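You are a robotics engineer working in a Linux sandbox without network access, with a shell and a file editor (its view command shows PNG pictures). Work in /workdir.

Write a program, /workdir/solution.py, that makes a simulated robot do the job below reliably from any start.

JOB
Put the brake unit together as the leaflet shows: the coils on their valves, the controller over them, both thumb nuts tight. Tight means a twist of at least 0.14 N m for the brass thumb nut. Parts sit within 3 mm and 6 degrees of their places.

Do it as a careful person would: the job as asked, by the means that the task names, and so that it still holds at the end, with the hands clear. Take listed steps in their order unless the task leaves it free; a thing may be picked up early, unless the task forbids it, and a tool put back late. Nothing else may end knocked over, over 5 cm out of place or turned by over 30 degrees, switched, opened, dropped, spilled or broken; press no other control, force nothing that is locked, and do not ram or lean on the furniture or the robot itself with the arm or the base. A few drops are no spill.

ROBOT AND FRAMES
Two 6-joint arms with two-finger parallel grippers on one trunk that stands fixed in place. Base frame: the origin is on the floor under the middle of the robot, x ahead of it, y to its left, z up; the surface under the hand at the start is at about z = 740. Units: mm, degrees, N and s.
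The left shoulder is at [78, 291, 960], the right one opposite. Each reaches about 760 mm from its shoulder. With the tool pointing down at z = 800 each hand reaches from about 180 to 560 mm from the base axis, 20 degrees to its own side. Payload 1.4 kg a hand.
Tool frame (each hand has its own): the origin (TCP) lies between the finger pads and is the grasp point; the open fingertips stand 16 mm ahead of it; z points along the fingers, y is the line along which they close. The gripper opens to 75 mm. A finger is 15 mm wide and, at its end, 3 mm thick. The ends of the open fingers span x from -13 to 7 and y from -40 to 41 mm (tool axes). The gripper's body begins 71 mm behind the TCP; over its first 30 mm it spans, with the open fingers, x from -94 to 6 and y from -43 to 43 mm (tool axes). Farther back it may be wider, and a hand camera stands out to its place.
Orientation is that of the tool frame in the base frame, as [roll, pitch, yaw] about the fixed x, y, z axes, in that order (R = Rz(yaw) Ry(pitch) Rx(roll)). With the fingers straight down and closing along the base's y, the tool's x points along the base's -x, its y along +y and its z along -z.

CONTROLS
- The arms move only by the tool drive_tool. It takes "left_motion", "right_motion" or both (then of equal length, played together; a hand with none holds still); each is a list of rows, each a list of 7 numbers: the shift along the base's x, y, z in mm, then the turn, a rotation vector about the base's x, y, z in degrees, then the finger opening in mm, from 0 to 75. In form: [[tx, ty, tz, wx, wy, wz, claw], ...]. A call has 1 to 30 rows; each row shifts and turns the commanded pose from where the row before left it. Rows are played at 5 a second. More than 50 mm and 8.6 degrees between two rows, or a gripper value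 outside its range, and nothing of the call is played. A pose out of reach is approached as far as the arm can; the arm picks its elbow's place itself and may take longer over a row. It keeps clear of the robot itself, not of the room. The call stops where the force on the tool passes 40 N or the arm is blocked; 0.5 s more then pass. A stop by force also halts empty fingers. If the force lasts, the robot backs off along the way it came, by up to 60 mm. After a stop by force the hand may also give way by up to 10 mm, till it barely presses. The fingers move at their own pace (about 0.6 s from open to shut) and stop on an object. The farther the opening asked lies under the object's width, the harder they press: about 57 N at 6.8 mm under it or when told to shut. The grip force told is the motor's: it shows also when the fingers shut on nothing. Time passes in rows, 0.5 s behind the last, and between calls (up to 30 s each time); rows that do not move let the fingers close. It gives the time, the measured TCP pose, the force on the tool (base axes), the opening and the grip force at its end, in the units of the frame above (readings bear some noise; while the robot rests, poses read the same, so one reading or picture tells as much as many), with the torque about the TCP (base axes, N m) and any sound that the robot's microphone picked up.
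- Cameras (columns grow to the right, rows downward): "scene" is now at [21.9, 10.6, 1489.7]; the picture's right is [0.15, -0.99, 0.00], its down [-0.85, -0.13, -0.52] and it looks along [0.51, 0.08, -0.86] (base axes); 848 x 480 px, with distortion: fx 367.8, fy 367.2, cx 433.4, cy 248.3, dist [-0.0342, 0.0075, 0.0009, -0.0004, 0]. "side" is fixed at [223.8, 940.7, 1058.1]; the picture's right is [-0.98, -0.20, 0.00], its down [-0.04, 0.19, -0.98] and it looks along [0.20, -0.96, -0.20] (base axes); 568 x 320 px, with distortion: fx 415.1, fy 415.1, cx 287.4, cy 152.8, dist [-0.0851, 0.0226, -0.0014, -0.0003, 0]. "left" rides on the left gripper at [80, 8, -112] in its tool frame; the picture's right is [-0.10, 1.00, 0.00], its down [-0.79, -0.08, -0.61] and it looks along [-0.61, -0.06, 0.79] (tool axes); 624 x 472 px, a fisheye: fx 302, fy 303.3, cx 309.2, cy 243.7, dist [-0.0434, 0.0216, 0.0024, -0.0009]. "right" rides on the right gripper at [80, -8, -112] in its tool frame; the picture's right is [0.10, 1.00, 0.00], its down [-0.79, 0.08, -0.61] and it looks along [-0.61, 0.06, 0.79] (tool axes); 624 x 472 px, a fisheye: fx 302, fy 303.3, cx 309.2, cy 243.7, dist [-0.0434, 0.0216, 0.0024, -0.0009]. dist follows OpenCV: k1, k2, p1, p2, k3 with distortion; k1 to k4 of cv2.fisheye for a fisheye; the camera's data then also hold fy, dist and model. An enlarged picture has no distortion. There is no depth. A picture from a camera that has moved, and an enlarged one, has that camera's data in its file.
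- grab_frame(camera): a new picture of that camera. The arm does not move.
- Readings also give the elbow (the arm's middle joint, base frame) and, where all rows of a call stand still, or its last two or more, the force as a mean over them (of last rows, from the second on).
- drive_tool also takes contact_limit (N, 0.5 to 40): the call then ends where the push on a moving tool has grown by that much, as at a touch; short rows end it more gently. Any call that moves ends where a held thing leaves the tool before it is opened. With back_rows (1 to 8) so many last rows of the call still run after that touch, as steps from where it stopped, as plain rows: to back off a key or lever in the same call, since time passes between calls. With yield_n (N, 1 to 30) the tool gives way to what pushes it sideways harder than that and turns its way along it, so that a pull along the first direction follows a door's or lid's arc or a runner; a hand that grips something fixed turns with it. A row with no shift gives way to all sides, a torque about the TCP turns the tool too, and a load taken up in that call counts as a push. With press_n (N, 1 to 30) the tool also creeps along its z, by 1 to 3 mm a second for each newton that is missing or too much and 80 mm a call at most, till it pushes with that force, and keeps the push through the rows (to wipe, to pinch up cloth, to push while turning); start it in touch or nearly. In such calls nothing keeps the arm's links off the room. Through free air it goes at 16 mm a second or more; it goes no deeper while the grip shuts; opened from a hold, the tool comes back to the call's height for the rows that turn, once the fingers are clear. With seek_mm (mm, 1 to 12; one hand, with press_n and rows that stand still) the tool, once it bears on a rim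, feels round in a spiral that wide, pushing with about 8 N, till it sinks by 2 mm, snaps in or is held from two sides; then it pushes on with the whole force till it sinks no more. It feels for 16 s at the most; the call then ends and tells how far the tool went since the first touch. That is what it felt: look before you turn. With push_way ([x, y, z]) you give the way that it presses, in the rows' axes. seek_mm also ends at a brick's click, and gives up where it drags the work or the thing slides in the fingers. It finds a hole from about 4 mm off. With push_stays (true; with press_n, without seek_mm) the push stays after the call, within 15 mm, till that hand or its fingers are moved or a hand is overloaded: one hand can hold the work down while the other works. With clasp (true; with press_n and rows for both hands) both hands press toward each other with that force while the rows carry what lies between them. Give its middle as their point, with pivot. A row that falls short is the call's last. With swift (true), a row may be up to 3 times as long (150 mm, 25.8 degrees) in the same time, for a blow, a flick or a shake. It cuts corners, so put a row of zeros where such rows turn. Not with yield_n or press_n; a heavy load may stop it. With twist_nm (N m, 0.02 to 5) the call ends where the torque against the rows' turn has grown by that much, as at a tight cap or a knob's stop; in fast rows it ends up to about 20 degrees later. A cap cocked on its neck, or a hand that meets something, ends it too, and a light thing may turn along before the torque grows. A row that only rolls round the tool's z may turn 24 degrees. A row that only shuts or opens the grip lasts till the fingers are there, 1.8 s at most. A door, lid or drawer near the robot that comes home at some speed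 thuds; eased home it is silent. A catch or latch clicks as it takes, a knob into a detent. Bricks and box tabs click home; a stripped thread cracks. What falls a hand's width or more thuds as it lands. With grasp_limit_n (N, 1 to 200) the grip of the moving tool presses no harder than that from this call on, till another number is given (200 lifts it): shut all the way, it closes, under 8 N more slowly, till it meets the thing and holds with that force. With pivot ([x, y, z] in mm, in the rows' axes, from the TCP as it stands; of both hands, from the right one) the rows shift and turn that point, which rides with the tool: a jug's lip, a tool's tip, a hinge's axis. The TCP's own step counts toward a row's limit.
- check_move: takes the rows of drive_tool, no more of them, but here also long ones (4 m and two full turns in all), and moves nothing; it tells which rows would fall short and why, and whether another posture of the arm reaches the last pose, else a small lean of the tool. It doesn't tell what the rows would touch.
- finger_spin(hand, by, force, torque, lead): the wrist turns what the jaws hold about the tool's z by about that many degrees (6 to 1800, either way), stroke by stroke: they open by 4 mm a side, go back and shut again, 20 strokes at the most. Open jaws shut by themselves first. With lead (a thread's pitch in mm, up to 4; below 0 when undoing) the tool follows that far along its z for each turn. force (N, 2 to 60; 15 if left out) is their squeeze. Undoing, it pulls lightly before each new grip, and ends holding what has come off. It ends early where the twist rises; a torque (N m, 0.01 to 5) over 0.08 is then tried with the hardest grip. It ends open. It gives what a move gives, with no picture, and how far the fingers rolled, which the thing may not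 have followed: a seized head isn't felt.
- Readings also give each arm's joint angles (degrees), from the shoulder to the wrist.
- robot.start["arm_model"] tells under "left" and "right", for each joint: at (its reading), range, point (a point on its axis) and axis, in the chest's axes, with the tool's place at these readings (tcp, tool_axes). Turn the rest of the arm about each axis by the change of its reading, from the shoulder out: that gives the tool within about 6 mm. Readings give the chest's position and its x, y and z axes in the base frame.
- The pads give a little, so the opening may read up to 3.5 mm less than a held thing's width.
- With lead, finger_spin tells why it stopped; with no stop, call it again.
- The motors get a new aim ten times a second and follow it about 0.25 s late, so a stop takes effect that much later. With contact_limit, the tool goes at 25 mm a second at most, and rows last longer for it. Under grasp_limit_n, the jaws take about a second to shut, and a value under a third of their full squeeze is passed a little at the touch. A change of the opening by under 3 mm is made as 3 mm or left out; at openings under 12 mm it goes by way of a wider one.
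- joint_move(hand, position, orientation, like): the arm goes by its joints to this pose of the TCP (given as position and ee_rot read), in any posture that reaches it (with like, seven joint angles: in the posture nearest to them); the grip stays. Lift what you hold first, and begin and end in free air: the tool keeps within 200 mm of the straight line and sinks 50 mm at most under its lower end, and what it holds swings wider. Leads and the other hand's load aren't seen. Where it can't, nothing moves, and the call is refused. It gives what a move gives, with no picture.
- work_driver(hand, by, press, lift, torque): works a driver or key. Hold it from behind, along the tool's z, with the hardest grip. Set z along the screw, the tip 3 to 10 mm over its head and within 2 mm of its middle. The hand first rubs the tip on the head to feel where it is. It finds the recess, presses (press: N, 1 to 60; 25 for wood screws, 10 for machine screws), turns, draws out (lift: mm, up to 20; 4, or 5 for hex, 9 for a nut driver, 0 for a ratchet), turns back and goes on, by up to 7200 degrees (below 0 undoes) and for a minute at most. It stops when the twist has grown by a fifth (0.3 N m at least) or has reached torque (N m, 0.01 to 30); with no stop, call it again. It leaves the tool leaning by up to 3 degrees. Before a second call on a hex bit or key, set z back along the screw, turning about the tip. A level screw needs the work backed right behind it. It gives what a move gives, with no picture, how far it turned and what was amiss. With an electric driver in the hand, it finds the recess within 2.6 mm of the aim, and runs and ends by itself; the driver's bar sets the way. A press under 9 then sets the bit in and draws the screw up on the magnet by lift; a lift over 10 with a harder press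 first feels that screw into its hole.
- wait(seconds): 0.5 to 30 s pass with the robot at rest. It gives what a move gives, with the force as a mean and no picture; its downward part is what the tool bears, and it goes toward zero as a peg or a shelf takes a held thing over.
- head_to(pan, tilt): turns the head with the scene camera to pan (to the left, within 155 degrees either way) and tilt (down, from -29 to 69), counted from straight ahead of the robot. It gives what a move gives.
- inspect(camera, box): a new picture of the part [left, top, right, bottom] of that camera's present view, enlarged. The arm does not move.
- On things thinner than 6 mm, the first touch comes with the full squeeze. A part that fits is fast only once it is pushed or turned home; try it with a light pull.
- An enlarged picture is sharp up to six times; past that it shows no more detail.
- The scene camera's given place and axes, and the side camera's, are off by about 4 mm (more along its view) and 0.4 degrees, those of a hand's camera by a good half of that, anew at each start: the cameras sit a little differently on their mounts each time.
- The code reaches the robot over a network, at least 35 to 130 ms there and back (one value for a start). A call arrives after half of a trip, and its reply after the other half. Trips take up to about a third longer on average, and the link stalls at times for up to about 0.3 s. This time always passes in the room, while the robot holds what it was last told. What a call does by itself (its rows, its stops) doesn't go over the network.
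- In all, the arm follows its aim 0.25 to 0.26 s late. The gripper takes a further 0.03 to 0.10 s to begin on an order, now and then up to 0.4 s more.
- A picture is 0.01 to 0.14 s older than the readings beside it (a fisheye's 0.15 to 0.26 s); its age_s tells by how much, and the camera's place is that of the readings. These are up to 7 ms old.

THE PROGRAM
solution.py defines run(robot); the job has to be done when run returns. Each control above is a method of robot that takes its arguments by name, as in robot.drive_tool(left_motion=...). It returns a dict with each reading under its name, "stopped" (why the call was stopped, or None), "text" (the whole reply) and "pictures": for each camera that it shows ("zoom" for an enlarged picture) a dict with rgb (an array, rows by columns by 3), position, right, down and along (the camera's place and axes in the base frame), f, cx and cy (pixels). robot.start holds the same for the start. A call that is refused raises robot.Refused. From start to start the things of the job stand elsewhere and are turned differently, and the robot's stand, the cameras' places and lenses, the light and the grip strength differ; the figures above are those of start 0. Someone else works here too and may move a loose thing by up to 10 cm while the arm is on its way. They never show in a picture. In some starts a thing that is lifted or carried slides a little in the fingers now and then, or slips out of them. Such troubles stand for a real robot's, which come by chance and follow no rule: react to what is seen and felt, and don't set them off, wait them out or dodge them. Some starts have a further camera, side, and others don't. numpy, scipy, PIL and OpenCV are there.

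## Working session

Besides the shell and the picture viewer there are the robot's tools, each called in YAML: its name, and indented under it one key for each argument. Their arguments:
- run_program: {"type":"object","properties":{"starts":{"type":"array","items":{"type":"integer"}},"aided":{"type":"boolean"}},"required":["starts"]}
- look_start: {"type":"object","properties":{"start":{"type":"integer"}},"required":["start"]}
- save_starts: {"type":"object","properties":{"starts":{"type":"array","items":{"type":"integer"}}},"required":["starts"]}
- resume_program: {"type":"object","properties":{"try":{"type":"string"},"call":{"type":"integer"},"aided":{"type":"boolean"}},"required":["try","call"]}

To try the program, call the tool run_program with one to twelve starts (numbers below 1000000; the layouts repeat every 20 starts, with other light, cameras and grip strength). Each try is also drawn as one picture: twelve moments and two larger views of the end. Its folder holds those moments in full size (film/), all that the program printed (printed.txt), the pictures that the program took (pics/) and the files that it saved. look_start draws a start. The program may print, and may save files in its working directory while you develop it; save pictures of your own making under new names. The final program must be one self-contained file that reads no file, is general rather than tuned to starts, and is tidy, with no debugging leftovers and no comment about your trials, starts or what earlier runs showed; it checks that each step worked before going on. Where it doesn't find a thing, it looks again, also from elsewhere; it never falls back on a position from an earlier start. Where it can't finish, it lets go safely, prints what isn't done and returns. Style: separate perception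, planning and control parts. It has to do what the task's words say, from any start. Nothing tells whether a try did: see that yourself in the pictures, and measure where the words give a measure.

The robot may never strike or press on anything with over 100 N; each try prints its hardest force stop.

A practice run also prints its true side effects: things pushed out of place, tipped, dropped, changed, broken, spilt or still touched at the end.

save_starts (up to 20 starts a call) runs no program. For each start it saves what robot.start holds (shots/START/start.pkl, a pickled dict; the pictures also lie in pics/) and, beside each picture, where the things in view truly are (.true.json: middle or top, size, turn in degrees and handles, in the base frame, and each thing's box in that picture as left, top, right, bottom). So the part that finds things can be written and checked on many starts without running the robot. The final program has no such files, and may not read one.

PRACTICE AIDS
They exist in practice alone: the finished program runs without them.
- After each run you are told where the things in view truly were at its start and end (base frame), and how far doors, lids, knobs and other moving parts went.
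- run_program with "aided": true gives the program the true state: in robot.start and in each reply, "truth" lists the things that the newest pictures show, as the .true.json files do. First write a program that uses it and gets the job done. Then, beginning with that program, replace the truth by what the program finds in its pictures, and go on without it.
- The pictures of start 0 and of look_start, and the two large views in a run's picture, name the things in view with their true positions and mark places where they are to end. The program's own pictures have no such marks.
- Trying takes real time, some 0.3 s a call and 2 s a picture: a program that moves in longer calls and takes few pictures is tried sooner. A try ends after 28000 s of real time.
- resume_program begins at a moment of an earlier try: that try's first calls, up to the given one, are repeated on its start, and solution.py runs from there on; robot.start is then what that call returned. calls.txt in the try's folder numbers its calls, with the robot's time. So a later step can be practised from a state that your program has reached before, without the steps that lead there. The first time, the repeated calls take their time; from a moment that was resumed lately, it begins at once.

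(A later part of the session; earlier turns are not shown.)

```bash
cd /workdir && ls && wc -l src/*.py dev/*.py
```

```text
dev
pics
runs
shots
solution.py
src
start0
view
  221 src/10_geometry.py
   90 src/20_kit.py
  278 src/30_vision.py
   32 dev/ba.py
    4 dev/build.py
   43 dev/calib.py
   45 dev/colours.py
    6 dev/data.py
   38 dev/ex1.py
   42 dev/ex2.py
   20 dev/ex3.py
   55 dev/exlib.py
   29 dev/kin.py
   13 dev/mont.py
   22 dev/s.py
   13 dev/survey.py
   37 dev/t_hand.py
  988 total
```

```bash
cd /workdir && cat src/10_geometry.py src/20_kit.py
```

```text
"""Assembles the brake unit: six coils, the controller and two thumb nuts.

The arms' readings are too coarse for this job, so every fine move is guided by
a hand camera: solid models of the parts are fitted to its pictures, and the
hand is moved by the difference between what is seen and what is wanted.

Poses are 4 x 4 matrices. Units are mm, degrees, N and N m.
"""
from dataclasses import dataclass, field
from functools import cached_property, lru_cache

import cv2
import numpy as np
from scipy.spatial import ConvexHull
from scipy.spatial.transform import Rotation

# =============================================================================
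# Geometry
# =============================================================================

X, Y, Z = np.eye(3)


def unit(vector):
    return vector / (np.linalg.norm(vector, axis=-1, keepdims=True) + 1e-12)


def angle_between(a, b):
    return float(np.degrees(np.arccos(np.clip(unit(a) @ unit(b), -1, 1))))


def heading(vector):
    return float(np.degrees(np.arctan2(vector[1], vector[0])))


def wrapped(degrees):
    return (degrees + 180) % 360 - 180


def turn(axis, degrees=1.0):
    """The rotation matrix of the rotation vector axis * degrees."""
    return cv2.Rodrigues(np.radians(np.asarray(axis, float) * degrees))[0]


def turn_vector(rotation):
    return Rotation.from_matrix(rotation).as_rotvec(degrees=True)


def turn_onto(a, b):
    """The least rotation that takes direction a to direction b."""
    axis = np.cross(unit(a), unit(b))
    if np.linalg.norm(axis) < 1e-6:
        axis = np.cross(a, X if abs(unit(a)[0]) < 0.9 else Y)
    return turn(unit(axis), angle_between(a, b))


def frame(position=(0, 0, 0), rotation=np.eye(3)):
    pose = np.eye(4)
    pose[:3, :3], pose[:3, 3] = rotation, position
    return pose


def inverse(pose):
    return frame(-pose[:3, :3].T @ pose[:3, 3], pose[:3, :3].T)


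def place_of(pose):
    return pose[:3, 3].copy()


def axis_of(pose):
    return pose[:3, 2].copy()


def distance(a, b):
    return float(np.linalg.norm(a[:3, 3] - b[:3, 3]))


def carried(pose, points):
    """Points given in the frame of the pose, in the frame that holds the pose."""
    return np.asarray(points, float) @ pose[:3, :3].T + pose[:3, 3]


def shifted(pose, shift):
    return frame(shift) @ pose


def turned(pose, rotation, pivot):
    return frame(pivot - rotation @ pivot, rotation) @ pose


def blend(a, b, share):
    """The pose that lies this share of the straight way from a to b."""
    swing = turn_vector(b[:3, :3] @ a[:3, :3].T)
    return frame(place_of(a) + share * (place_of(b) - place_of(a)), turn(swing, share) @ a[:3, :3])


def line_points(a, b, step):
    count = max(1, int(np.linalg.norm(b - a) / step))
    return a + np.outer((np.arange(count) + 0.5) / count, b - a), np.tile(unit(b - a), (count, 1))


class Hull:
    """A convex solid, given by its corners."""

    def __init__(self, corners, colour=None):
        self.corners, self.colour = np.array(corners, float), colour
        hull = ConvexHull(self.corners)
        self.planes = np.unique(hull.equations.round(6), axis=0)
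        self.facets = self.corners[hull.simplices]

    def hit(self, origin, rays):
        """How far each ray goes before it enters the solid."""
        height = self.planes[:, :3] @ origin + self.planes[:, 3]
        rate = rays @ self.planes[:, :3].T + 1e-12
        reach = -height / rate
        enter = np.where(rate < 0, reach, -np.inf).max(axis=1)
        leave = np.where(rate > 0, reach, np.inf).min(axis=1)
        return np.where((enter < leave) & (enter > 0), enter, np.inf)

    def clearance(self, points):
        return (points @ self.planes[:, :3].T + self.planes[:, 3]).max(axis=1)

    def skin(self, step):
        """Points that cover the surface."""
        patches = []
        for a, b, c in self.facets:
            count = int(np.ceil(max(map(np.linalg.norm, (b - a, c - a, c - b))) / step * 1.5))
            u, v = (g.ravel() / count for g in np.mgrid[:count + 1, :count + 1])
            patches.append((a + np.outer(u, b - a) + np.outer(v, c - a))[u + v < 1.0001])
        points = np.vstack(patches)
        _, first = np.unique(np.floor(points / step), axis=0, return_index=True)
        return np.vstack([self.corners, points[first]])


class Box(Hull):
    def __init__(self, xs, ys, zs, colour=None, sharp=True):
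        super().__init__([(x, y, z) for x in xs for y in ys for z in zs], colour)
        self.sharp = sharp

    def edges(self, eye, step):
        """Points on the edges, and the edges' directions there."""
        pairs = [(i, i | bit) for i in range(8) for bit in (1, 2, 4) if not i & bit]
        return [line_points(self.corners[i], self.corners[j], step) for i, j in pairs
                if self.sharp and np.linalg.norm(self.corners[i] - self.corners[j]) > 1]


class Round:
    """A cylinder along the z axis of the frame `at`."""

    def __init__(self, radius, zs, colour=None, at=np.eye(4), rims=(0, 1), sides=True):
        self.radius, self.zs, self.colour = radius, zs, colour
        self.at, self.back, self.rims, self.sides = at, inverse(at), rims, sides
        self.corners = carried(at, [(x, y, z) for x in (-radius, radius)
                                    for y in (-radius, radius) for z in zs])

    def hit(self, origin, rays):
        origin, rays = carried(self.back, origin), rays @ self.at[:3, :3] + 1e-12
        a = (rays[:, :2] ** 2).sum(axis=1)
        b = rays[:, :2] @ origin[:2]
        square = b * b - a * (origin[:2] @ origin[:2] - self.radius ** 2)
        root = np.sqrt(np.maximum(square, 0))
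        low, high = ((z - origin[2]) / rays[:, 2] for z in self.zs)
        enter = np.maximum((-b - root) / a, np.minimum(low, high))
        leave = np.minimum((-b + root) / a, np.maximum(low, high))
        return np.where((square > 0) & (enter < leave) & (enter > 0), enter, np.inf)

    def clearance(self, points):
        x, y, z = carried(self.back, points).T
        return np.maximum(np.hypot(x, y) - self.radius, np.maximum(self.zs[0] - z, z - self.zs[1]))

    def edges(self, eye, step):
        """Points on the rims and on the outline as seen from the eye, and their directions."""
        angles = np.linspace(0, 2 * np.pi, max(10, int(2 * np.pi * self.radius / step)), endpoint=False)
        ring = np.column_stack([np.cos(angles), np.sin(angles), 0 * angles])
        found = [(ring * self.radius + self.zs[end] * Z, np.cross(Z, ring)) for end in self.rims]
        eye = carried(self.back, eye)
        off_axis = np.hypot(*eye[:2])
        if self.sides and off_axis > 1.5 * self.radius:
            for sign in (-1, 1):
                spread = sign * np.degrees(np.arccos(self.radius / off_axis))
                foot = turn(Z, heading(eye) + spread) @ X * self.radius
                found.append(line_points(foot + self.zs[0] * Z, foot + self.zs[1] * Z, step))
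        return [(carried(self.at, points), ways @ self.at[:3, :3].T) for points, ways in found]


def disc(radius, z, colour=None, at=np.eye(4), facing=1):
    """A flat round mark on a face at height z that looks up (facing 1) or down (-1)."""
    return Round(radius, sorted((z, z + 0.03 * facing)), colour, at, rims=(0,), sides=False)


@dataclass(eq=False)
class Body:
    """Solids at a pose."""
    solids: list
    pose: np.ndarray

    def hit(self, origin, rays):
        """For each ray, the distance to the first solid and that solid's number (-1: none)."""
        origin, rays = carried(inverse(self.pose), origin), rays @ self.pose[:3, :3]
        reaches = np.array([solid.hit(origin, rays) for solid in self.solids])
        nearest = reaches.min(axis=0)
        return nearest, np.where(np.isfinite(nearest), reaches.argmin(axis=0), -1)

    @cached_property
    def bounds(self):
        corners = carried(self.pose, np.vstack([solid.corners for solid in self.solids]))
        return corners.min(axis=0), corners.max(axis=0)

    def clearance(self, points, horizon=25.0):
        """How far each point is from the body, up to the horizon; below zero inside it."""
        low, high = self.bounds
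        near = ((points > low - horizon) & (points < high + horizon)).all(axis=1)
        result = np.full(len(points), horizon)
        if near.any():
            local = carried(inverse(self.pose), points[near])
            gaps = np.min([solid.clearance(local) for solid in self.solids], axis=0)
            result[near] = np.minimum(gaps, horizon)
        return result


# =============================================================================
# Shapes of the kit and of the hands
# =============================================================================

# The block's frame lies in the middle of its top face, with x toward its motor.
# As the leaflet shows, the yellow coils go on the row by the motor.
BLOCK_HEIGHT, BOARD_THICKNESS = 46.0, 8.0
VALVE_HEIGHT, STUD_HEIGHT = 25.0, 41.0
VALVES = {'yellow': [(20, y) for y in (0, -30, 30)], 'blue': [(-20, y) for y in (0, -30, 30)]}
STUDS = [(33, 52), (-25, -52)]
PEGS = [(x, y) for x in (53, -7) for y in (130, 180, 230)] + [(-64, -158), (-64, -218)]
COIL_HEIGHT, NUT_HEIGHT, CONTROLLER_HEIGHT, CONNECTOR_HEIGHT = 22.0, 14.0, 32.0, 17.0


def stud_solids(x, y):
    at = frame((x, y, 0))
    return [Round(2.9, (0, STUD_HEIGHT - 1), None, at, rims=(0,)),
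            Round(2.0, (STUD_HEIGHT - 1, STUD_HEIGHT), None, at, rims=(1,), sides=False)]


def block_solids():
    forward = turn(Y, 90)
    solids = [Box((-45.4, 45.4), (-61.5, 61.5), (-0.4, 0), 'grey'),
              Box((-45.4, 45.4), (-61.5, 61.5), (-BLOCK_HEIGHT, -0.5), sharp=False),
              Round(20.6, (48, 96), 'black', frame((0, 0, -22.5), forward), rims=(1,))]
    solids += [Round(6.45, (-49.2, -45), 'red', frame((0, y, -17), forward)) for y in (-33, -11, 11, 33)]
    for x, y in VALVES['yellow'] + VALVES['blue']:
        at = frame((x, y, 0))
        solids += [disc(6.5, 0, None, at), Round(4, (0, 22.5), None, at, rims=()),
                   Round(2.2, (22.5, VALVE_HEIGHT), None, at, rims=(1,), sides=False)]
    return solids + [solid for x, y in STUDS for solid in stud_solids(x, y)]


def board_solids():
    top = -BLOCK_HEIGHT
    solids = [Box((-99, 121), (-280, 280), (top - BOARD_THICKNESS, top), 'board')]
    solids += [Round(3.5, (top, top + 9), 'grey', frame((x, y, 0))) for x, y in PEGS]
    for side in (-1, 1):
        solids += [Box((-53, -30), (side * 46, side * 69), (top, top + 9), 'grey'),
                   Box((33, 53), (side * 62, side * 69), (top, top + 9), 'grey')]
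    return solids


def coil_solids(colour):
    """The frame lies in the middle; z points to the thick flange with the rings."""
    top = COIL_HEIGHT / 2
    rings = [disc(radius, top + 0.03 * i, material) for i, (radius, material) in enumerate(
        [(8.33, 'ring'), (7.33, colour), (6.33, 'ring'), (5.33, colour), (4.42, None)])]
    return [Round(11, (5, top), colour), Round(11, (-top, -8), colour), Round(11.15, (-8, 5), 'copper'),
            disc(5.6, -top, facing=-1)] + rings


def nut_solids():
    """The frame lies in the middle; the collar is underneath."""
    top, waist = NUT_HEIGHT / 2, -3.5
    return [Round(12.85, (top - 0.05, top), 'brass', rims=(1,), sides=False),
            Round(12.85, (waist + 0.05, top - 0.05), 'brass side', rims=()),
            Round(12.85, (waist, waist + 0.05), 'brass', rims=(0,), sides=False),
            Round(8, (-top, waist), 'brass', rims=(0,)),
            disc(3.45, top), disc(3.45, -top, facing=-1)]


def controller_solids():
    """The frame lies in the middle of the lid; once fitted, its axes are the block's."""
    top = CONNECTOR_HEIGHT
    return [Box((-46, 46), (-62, 62), (-CONTROLLER_HEIGHT, 0), 'black'),
            Box((-12, 12), (-22, 22), (0, top), 'black'),
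            Box((-9, 9), (-19, 19), (top, top + 0.05), 'black'),
            Box((-40, -23), (-7, 51), (0, 0.05), 'white'),
            Box((-7, 7), (-26, -21), (3.5, 14.5), 'latch')
            ] + [disc(3.5, 0, None, frame((x, y, 0))) for x, y in STUDS]


BLOCK, BOARD = block_solids(), board_solids()
SHAPES = {'yellow': coil_solids('yellow'), 'blue': coil_solids('blue'),
          'nut': nut_solids(), 'controller': controller_solids()}
COILS = ('yellow', 'blue')

# A finger in the tool frame, as (x, thickness, z) outward from its inner face.
FINGER_TIP = 16.0
FINGER = [[(6, 3, FINGER_TIP), (-6, 3, FINGER_TIP), (6, 8, -3), (-25, 7, -3)],
          [(6, 8, -3), (-25, 7, -3), (6, 30, -48), (-70, 20, -48)],
          [(6, 31, -48), (-95, 20, -48), (6, 31, -72), (-95, 20, -72)]]


def finger_solids(opening):
    return [Hull([(x, side * (opening / 2 + y), z) for x, thickness, z in piece for y in (0, thickness)])
            for side in (-1, 1) for piece in FINGER]
```

```bash
cd /workdir && cat src/30_vision.py; cat dev/exlib.py; cat dev/s.py dev/build.py dev/data.py
```

```text
# =============================================================================
# Perception: pictures and the fitting of models to them
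# =============================================================================

# Per material: its share of a usual picture, then the mean and the spread of
# log(red / green), log(blue / green) and log(brightness) after white balance.
MATERIALS = {
    'table': (0.30, (-0.16, -0.16, 4.8), (0.04, 0.04, 0.4)),
    'board': (0.30, (-0.55, 0.42, 4.5), (0.12, 0.08, 0.4)),
    'blue': (0.02, (-0.5, 0.62, 4.4), (0.2, 0.18, 0.5)),
    'yellow': (0.02, (0.2, -1.2, 4.7), (0.1, 0.4, 0.5)),
    'copper': (0.02, (0.65, -0.6, 4.2), (0.2, 0.3, 0.5)),
    'brass': (0.02, (0.3, -0.9, 4.5), (0.1, 0.3, 0.5)),
    'brass side': (0.02, (0.05, -0.7, 4.1), (0.12, 0.3, 0.5)),
    'latch': (0.01, (0.4, -1.4, 4.6), (0.1, 0.4, 0.5)),
    'red': (0.01, (1.2, 0.05, 4.1), (0.3, 0.15, 0.5)),
    'black': (0.08, (0.0, 0.03, 3.6), (0.1, 0.12, 0.45)),
    'grey': (0.08, (0.02, 0.0, 4.8), (0.06, 0.06, 0.35)),
    'white': (0.04, (0.02, -0.03, 5.1), (0.05, 0.05, 0.3)),
    'ring': (0.02, (0.0, 0.0, 4.8), (0.12, 0.25, 0.4)),
}
TABLE_COLOUR = np.array([110.0, 130.0, 110.0])


def colour_features(rgb):
    logs = np.log(rgb + 6.0)
    return np.stack([logs[..., 0] - logs[..., 1], logs[..., 2] - logs[..., 1],
                     np.log(rgb.mean(axis=-1) + 6.0)], axis=-1)


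def material_evidence(rgb):
    """For each material, by how much (a log ratio) each pixel speaks for it."""
    features, likelihoods = colour_features(rgb), {}
    for name, (_, mean, spread) in MATERIALS.items():
        spread = np.diag(spread) if np.ndim(spread) == 1 else np.array(spread)
        offsets = (features - np.float32(mean)) @ np.linalg.inv(spread).T.astype(np.float32)
        likelihoods[name] = (1 + (offsets ** 2).sum(axis=-1) / 6) ** -4.5 / abs(np.linalg.det(spread))
    anything = sum(MATERIALS[name][0] * value for name, value in likelihoods.items()) + 0.01
    return {name: np.clip(np.log(value / anything + 1e-6), -3, 3).astype(np.float32)
            for name, value in likelihoods.items()}


def camera_pose(picture):
    axes = np.column_stack([picture['right'], picture['down'], picture['along']])
    return frame(picture['position'], Rotation.from_matrix(axes).as_matrix())


def lens_pixels(lens, points):
    """Where points of the camera's frame fall in its plain, distorted picture."""
    x, y, z = np.atleast_2d(points).T
    off_axis, k = np.hypot(x, y) + 1e-9, lens.get('dist', np.zeros(4))
    if lens.get('model') == 'fisheye':
        r = np.arctan2(off_axis, z)
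        r = r * (1 + k[0] * r ** 2 + k[1] * r ** 4 + k[2] * r ** 6 + k[3] * r ** 8)
    else:
        r = np.minimum(off_axis / np.maximum(z, 1e-3), 2.0)
        r = r * (1 + k[0] * r ** 2 + k[1] * r ** 4)
    return np.column_stack([lens['f'] * r * x / off_axis + lens['cx'],
                            lens.get('fy', lens['f']) * r * y / off_axis + lens['cy']])


class View:
    """An enlarged picture, the camera's pose, and the bodies known to block the sight."""

    def __init__(self, picture, pose, gains, blockers=()):
        self.rgb = picture['rgb'].astype(np.float32) * np.float32(gains)
        self.f, self.centre = picture['f'], np.array([picture['cx'], picture['cy']])
        self.pose, self.blockers = pose, list(blockers)
        self.height, self.width = self.rgb.shape[:2]

    @property
    def eye(self):
        return place_of(self.pose)

    @cached_property
    def smooth(self):
        return cv2.GaussianBlur(self.rgb, (0, 0), 0.8)

    @cached_property
    def evidence(self):
        return material_evidence(self.smooth)

    @cached_property
    def blocked(self):
        """Marks the pixels in which a blocker, or its close surroundings, may show."""
        mask = np.zeros((self.height, self.width), np.uint8)
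        for body in self.blockers:
            for solid in body.solids:
                outline = cv2.convexHull(np.int32(self.pixels(carried(body.pose, solid.corners))))
                cv2.fillConvexPoly(mask, outline, 1)
                cv2.polylines(mask, [outline], True, 1, 1 + int(self.f * 0.012))
        return mask

    def pixels(self, points):
        local = carried(inverse(self.pose), points)
        return self.f * local[..., :2] / np.maximum(local[..., 2:], 5.0) + self.centre

    def rays(self, pixels):
        flat = (np.asarray(pixels, float) - self.centre) / self.f
        return unit(np.concatenate([flat, np.ones_like(flat[..., :1])], axis=-1)) @ self.pose[:3, :3].T

    def on_level(self, pixels, z):
        rays = self.rays(pixels)
        return self.eye + rays * (z - self.eye[2]) / rays[..., 2:]

    def scale(self, point):
        """Pixels per mm at a point."""
        return self.f / max(carried(inverse(self.pose), point)[2], 20.0)

    def shows(self, pixels, margin=3):
        x, y = np.moveaxis(np.int32(np.clip(pixels, -1e4, 1e4)), -1, 0)
        inside = (x >= margin) & (x < self.width - margin) & (y >= margin) & (y < self.height - margin)
        return inside & (self.blocked[y.clip(0, self.height - 1), x.clip(0, self.width - 1)] == 0)


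def sampled(image, pixels):
    pixels = np.float32(pixels)
    return cv2.remap(image, pixels[..., 0], pixels[..., 1], cv2.INTER_LINEAR, borderMode=cv2.BORDER_REPLICATE)


def painted(view, body, cells, others=()):
    """The body's solids as the camera would see them: the grid of pixels, and a solid for each."""
    low, high = body.bounds
    corners = view.pixels([(x, y, z) for x in (low[0], high[0]) for y in (low[1], high[1])
                           for z in (low[2], high[2])])
    (left, top), (right, bottom) = corners.min(axis=0), corners.max(axis=0)
    left, top = max(left, -view.width), max(top, -view.height)
    right, bottom = min(right, 2 * view.width), min(bottom, 2 * view.height)
    grid = np.stack(np.meshgrid(np.arange(left, max(right, left + cells), cells),
                                np.arange(top, max(bottom, top + cells), cells)), axis=-1)
    rays = view.rays(grid.reshape(-1, 2))
    reach, numbers = body.hit(view.eye, rays)
    for other in others:
        numbers[other.hit(view.eye, rays)[0] < reach] = -1
    return grid, numbers.reshape(grid.shape[:2])


def colour_match(view, body, others=()):
    """The evidence for the body's colours: its sum (in mm squared), and its mean over what shows."""
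    size = np.linalg.norm(np.subtract(*body.bounds))
    scale = view.scale(place_of(body.pose))
    step = max(1.0, size * scale / 110)
    grid, numbers = painted(view, body, step, others)
    shown, total, count = view.shows(grid), 0.0, 0
    for number, solid in enumerate(body.solids):
        where = shown & (numbers == number)
        if solid.colour and where.any():
            x, y = np.int32(grid[where] + 0.5).T
            total += view.evidence[solid.colour][y, x].sum()
            count += len(x)
    return total * (step / scale) ** 2, total / max(count, 1)


def colour_search(view, solids, poses, reach, others=()):
    """Slides each pose across the picture, by `reach` mm at most, to where the colours fit best.

    Returns (score, pose) pairs, the best first.
    """
    size = np.linalg.norm(np.subtract(*Body(solids, np.eye(4)).bounds))
    middle = place_of(poses[0])
    cell = max(1.0, view.scale(middle) * max(size / 90, 0.9))
    span = int(np.ceil(reach * view.scale(middle) / cell))
    maps = {colour: cv2.blur(view.evidence[colour] * (view.blocked == 0), (int(cell) | 1,) * 2)
            for colour in {solid.colour for solid in solids} - {None}}
    results = []
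    for pose in poses:
        grid, numbers = painted(view, Body(solids, pose), cell, others)
        corner = grid[0, 0] - span * cell
        window = np.array([[cell, 0, corner[0]], [0, cell, corner[1]]])
        extent = (grid.shape[1] + 2 * span, grid.shape[0] + 2 * span)
        scores = np.zeros((2 * span + 1, 2 * span + 1), np.float32)
        for colour, image in maps.items():
            stencil = np.isin(numbers, [i for i, solid in enumerate(solids) if solid.colour == colour])
            if stencil.any():
                patch = cv2.warpAffine(image, window, extent, flags=cv2.INTER_LINEAR | cv2.WARP_INVERSE_MAP)
                scores += cv2.matchTemplate(patch, np.float32(stencil), cv2.TM_CCORR)
        row, column = np.unravel_index(scores.argmax(), scores.shape)
        pixel = view.pixels(place_of(pose))
        swing = turn_onto(view.rays(pixel), view.rays(pixel + cell * (np.array([column, row]) - span)))
        place = place_of(turned(pose, swing, view.eye))
        area = (cell / view.scale(middle)) ** 2
        results.append((float(scores.max()) * area, frame(place, pose[:3, :3])))
    return sorted(results, key=lambda result: -result[0])


def visible_edges(view, body, step, others):
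    """Points on the body's edges that the camera should see, with their normals in the picture."""
    eye = carried(inverse(body.pose), view.eye)
    pieces = [piece for solid in body.solids for piece in solid.edges(eye, step)]
    points = carried(body.pose, np.vstack([piece[0] for piece in pieces]))
    ways = np.vstack([piece[1] for piece in pieces]) @ body.pose[:3, :3].T
    pixels = view.pixels(points)
    keep = view.shows(pixels)
    points, ways, pixels = points[keep], ways[keep], pixels[keep]
    reach, rays = np.linalg.norm(points - view.eye, axis=1), unit(points - view.eye)
    keep = body.hit(view.eye, rays)[0] > reach - 0.6
    for other in others:
        keep &= other.hit(view.eye, rays)[0] > reach - 0.6
    along = unit(view.pixels(points + 0.1 * ways) - pixels)
    return points[keep], pixels[keep], (along @ [[0, -1], [1, 0]])[keep]


def find_edges(view, body, pixels, normals, span):
    """Looks along each normal for the edge that fits best: its offset, and its strength (0 to 1)."""
    offsets = np.arange(-span - 3, span + 4)
    path = pixels[:, None] + offsets[None, :, None] * normals[:, None]
    along = normals[:, None] @ [[0, 1], [-1, 0]]
    profile = sum(sampled(view.smooth, path + side * along) for side in (-1.2, 0, 1.2)) / 3
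    change = profile[:, 4:-2] - profile[:, 2:-4]
    shade = change.mean(axis=2, keepdims=True)
    contrast = np.sqrt(shade[..., 0] ** 2 + 3 * ((change - shade) ** 2).mean(axis=2))
    contrast /= profile.mean(axis=(1, 2))[:, None] + 25
    contrast *= view.shows(path[:, 3:-3])
    merit = np.sqrt(contrast) * np.exp(-0.5 * (offsets[3:-3] / (span + 1.0)) ** 2)
    colours = np.array([solid.colour or '' for solid in body.solids] + [''])
    for side, part in ((-1, slice(0, -6)), (1, slice(6, None))):
        beside = colours[body.hit(view.eye, view.rays(pixels + side * 2.5 * normals))[1]]
        for colour in set(beside) - {''}:
            rows = beside == colour
            merit[rows] *= 0.35 + 0.65 / (1 + np.exp(-1.5 * sampled(view.evidence[colour], path[rows, part])))
    peaks = (contrast[:, 1:-1] >= contrast[:, :-2]) & (contrast[:, 1:-1] > contrast[:, 2:])
    best = (merit[:, 1:-1] * peaks).argmax(axis=1) + 1
    rows = np.arange(len(best))
    before, peak, after = (contrast[rows, best + i] for i in (-1, 0, 1))
    fraction = np.clip(0.5 * (before - after) / (before - 2 * peak + after - 1e-9), -1, 1)
    strength = np.clip((peak - 0.012) / 0.05, 0, 1) * peaks[rows, best - 1]
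    return offsets[3:-3][best] + fraction, strength


@dataclass
class Fit:
    pose: np.ndarray
    support: float = 0.0  # the share of the expected edges that was found in place
    colour: float = -3.0  # the mean evidence for the expected colours
    score: float = -1e9  # the summed evidence for them
    doubt: float = np.inf  # how far off the position may be, in mm


def fit_edges(view, solids, pose, reach, others=(), sway=20.0, rise=50.0):
    """Moves the pose until the model's edges lie on the picture's, which are within `reach` mm.

    It is held to its first tilt by `sway` degrees and to its first height by `rise` mm.
    """
    first, scale = pose, view.scale(place_of(pose))
    size = np.linalg.norm(np.subtract(*Body(solids, np.eye(4)).bounds))
    step = max(2.0 / scale, size / 130)
    widest = max(reach * scale, 3.0)
    is_round = all(isinstance(solid, Round) for solid in solids)
    stiffness = 1 / np.array([50, 50, rise, sway, sway, 20.0]) ** 2
    for span in np.int32(np.ceil(np.r_[widest, np.geomspace(widest, 3, 4), 3])):
        body = Body(solids, pose)
        points, pixels, normals = visible_edges(view, body, step, others)
        if len(points) < 20:
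            return Fit(pose)
        offsets, strength = find_edges(view, body, pixels, normals, span)
        goals, local = pixels + offsets[:, None] * normals, carried(inverse(pose), points)
        for tolerance in np.maximum(span * np.array([0.7, 0.4, 0.25, 0.2]), 0.7):
            points = carried(pose, local)
            misses = ((goals - view.pixels(points)) * normals).sum(axis=1)
            pull = np.column_stack([((view.pixels(points + 0.01 * axis) - view.pixels(points)) * normals)
                                    .sum(axis=1) / 0.01 for axis in (X, Y, Z)])
            twist = np.radians(np.cross(points - place_of(pose), pull))
            if is_round:
                twist -= np.outer(twist @ axis_of(pose), axis_of(pose))
            jacobian = np.hstack([pull, twist])
            weights = 0.3 * strength / (1 + (misses / tolerance) ** 2) ** 2
            strayed = np.r_[place_of(pose) - place_of(first), turn_vector(pose[:3, :3] @ first[:3, :3].T)]
            normal_matrix = jacobian.T @ (jacobian * weights[:, None]) + np.diag(stiffness)
            move = np.linalg.solve(normal_matrix, jacobian.T @ (weights * misses) - stiffness * strayed)
            if is_round:
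                move[3:] -= (move[3:] @ axis_of(pose)) * axis_of(pose)
            pose = frame(place_of(pose) + move[:3], turn(move[3:]) @ pose[:3, :3])
    support = float(np.mean(strength * np.exp(-0.5 * (misses / 1.1) ** 2)))
    score, colour = colour_match(view, Body(solids, pose), others)
    doubt = float(np.sqrt(np.trace(np.linalg.inv(normal_matrix)[:3, :3])))
    return Fit(pose, support, colour, score, doubt)


import json, pickle, time, numpy as np, cv2
from scipy.spatial.transform import Rotation as Rot
np.set_printoptions(precision=2,suppress=True,linewidth=200)
def Rx(a): return Rot.from_euler('x',a,degrees=True).as_matrix()
def Ry(a): return Rot.from_euler('y',a,degrees=True).as_matrix()
def Rz(a): return Rot.from_euler('z',a,degrees=True).as_matrix()
DOWN=np.diag([-1.,1,-1])
def toolR(yaw,tilt,side=0): return Rz(yaw)@Ry(-tilt)@Rx(side)@DOWN
BASE={'left':np.array([60.,300,960]),'right':np.array([60.,-300,960])}
def ik(hand,p,R):
    w=p+R@np.array([-44,0,-166.3])-BASE[hand]
    yaw=np.degrees(np.arctan2(w[1],w[0]))
    Ra=Rz(-yaw)@R; z=Ra[:,2]
    side=np.degrees(np.arcsin(z[1])); phi=np.degrees(np.arctan2(-z[0],-z[2]))
    M=(Ry(phi)@Rx(side)).T@Ra@DOWN; roll=np.degrees(np.arctan2(M[1,0],M[0,0]))
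    r=np.hypot(w[0],w[1])-20+74*np.sin(np.radians(phi)); h=w[2]+74*np.cos(np.radians(phi))
    d=np.hypot(r,h); L1,L2=264,252.24
    if d>L1+L2: return dict(d=d)
    bend=np.degrees(np.arccos((d*d-L1*L1-L2*L2)/(2*L1*L2)))
    e1=np.degrees(np.arctan2(h,r)+np.arccos((d*d+L1*L1-L2*L2)/(2*L1*d)))
    q2=90-e1;q4=bend+13.76;q5=phi-(q2+q4-90)+90
    return dict(d=round(d,1),q=np.array([yaw,q2,q4,q5,side,roll]))
def pose(r,h): return np.array(r[h+'_position']),Rot.from_euler('xyz',r[h+'_ee_rot'],degrees=True).as_matrix()
def rv(R): return Rot.from_matrix(R).as_rotvec(degrees=True)
class Arm:
    def __init__(s,robot,h):
        s.robot=robot;s.h=h;s.r=robot.start;s.p,s.R=pose(robot.start,h);s.gap=min(75,robot.start[h+'_finger_gap'])
    def rows(s,p,R,gap,step=25,ang=6):
        dp=np.array(p)-s.p;w=rv(R@s.R.T)
        n=int(max(1,np.ceil(np.linalg.norm(dp)/step),np.ceil(np.linalg.norm(w)/ang)))
        return [[*map(float,dp/n),*map(float,w/n),float(gap)]]*n
    def drive(s,rows,**k):
        s.r=s.robot.drive_tool(**{s.h+'_motion':rows},**k); return s.r
    def go(s,p,R=None,gap=None,step=25,ang=6,hold=0,say=True,**k):
        R=s.R if R is None else R; gap=s.gap if gap is None else gap
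        rows=s.rows(p,R,gap,step,ang)+[[0,0,0,0,0,0,float(gap)]]*hold
        while rows:
            s.drive(rows[:30],**k);rows=rows[30:]
        s.p,s.R,s.gap=np.array(p,float),R,gap
        if say: s.say()
    def say(s,t=''):
        p,R=pose(s.r,s.h)
        print(t,s.h,'t',s.r['time_s'],'cmd',s.p,'err',p-s.p,'rot',rv(R@s.R.T),'F',s.r[s.h+'_contact_force'],'M',s.r[s.h+'_moment'],'gap',s.r[s.h+'_finger_gap'],s.r[s.h+'_grip_force'],s.r['stopped'] or '')
def project(c,P):
    P=np.atleast_2d(P)-c['position'];X=np.stack([P@c['right'],P@c['down'],P@c['along']],1)
    x,y=X[:,0]/X[:,2],X[:,1]/X[:,2]
    if c.get('model')=='fisheye':
        r=np.hypot(x,y)+1e-9;t=np.arctan(r);k=c['dist'];s=t*(1+k[0]*t**2+k[1]*t**4+k[2]*t**6+k[3]*t**8)/r;x,y=x*s,y*s
    elif c.get('model')=='radial':
        k=c['dist'];r2=x*x+y*y;s=1+k[0]*r2+k[1]*r2**2+k[4]*r2**3
        x,y=x*s+2*k[2]*x*y+k[3]*(r2+2*x*x),y*s+k[2]*(r2+2*y*y)+2*k[3]*x*y
    return np.stack([c['f']*x+c['cx'],c.get('fy',c['f'])*y+c['cy']],1)
def loadpic(path):
    c={k:(np.array(v) if isinstance(v,list) else v) for k,v in json.load(open(path+'.json')).items()}
    c['rgb']=cv2.imread(path+'.png')[:,:,::-1].copy();return c
import sys,time,pickle,glob,json; sys.path.insert(0,'/workdir/dev')
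import build
open('/tmp/sol_src.py','w').write(build.source()); sys.path.insert(0,'/tmp')
from sol_src import *
import sol_src
from mont import mont
np.set_printoptions(precision=2,suppress=True,linewidth=200)
def overlay(view,bodies,text='',crop=None,size=None,others=()):
    im=np.clip(view.rgb,0,255).astype(np.uint8)[:,:,::-1].copy()
    im[view.blocked>0]=(im[view.blocked>0]*0.6+np.array([0,40,0])).astype(np.uint8)
    k=1
    if crop is not None:
        c=view.pixels(place_of(bodies[0].pose));r=crop*view.scale(place_of(bodies[0].pose));k=size/(2*r);o=c-r
        im=cv2.warpAffine(im,np.array([[k,0,-o[0]*k],[0,k,-o[1]*k]]),(size,size),flags=cv2.INTER_LINEAR if k>1 else cv2.INTER_AREA)
    else: o=np.zeros(2)
    for b in bodies:
        _,px,_=visible_edges(view,b,4/k/view.scale(place_of(b.pose)),others)
        for p in (px-o)*k:
            x,y=int(round(p[0])),int(round(p[1]))
            if 0<=x<im.shape[1] and 0<=y<im.shape[0]: im[y,x]=(255,0,255) if b is bodies[0] else (255,255,0)
    for i,t in enumerate(text.split('\n')): cv2.putText(im,t,(2,11+12*i),0,0.36,(255,255,255),1,cv2.LINE_AA)
    return im
import glob,sys
def source(): return ''.join(open(f).read() for f in sorted(glob.glob('/workdir/src/*.py')))
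if __name__=='__main__':
    open('/workdir/solution.py','w').write(source().rstrip()+'\n'+''.join('\n\n'+open(f).read() for f in sys.argv[1:]))
import pickle,glob,cv2,numpy as np
def load(path):
    d=pickle.load(open(path,'rb'))
    for m in d['meta']: m['pic']['rgb']=cv2.imdecode(m['pic']['rgb'],1)
    return d
def sets(): return {int(p.split('start')[1].split('/')[0]):load(p) for p in sorted(glob.glob('runs/00[56]_start*/data.pkl'))}
```

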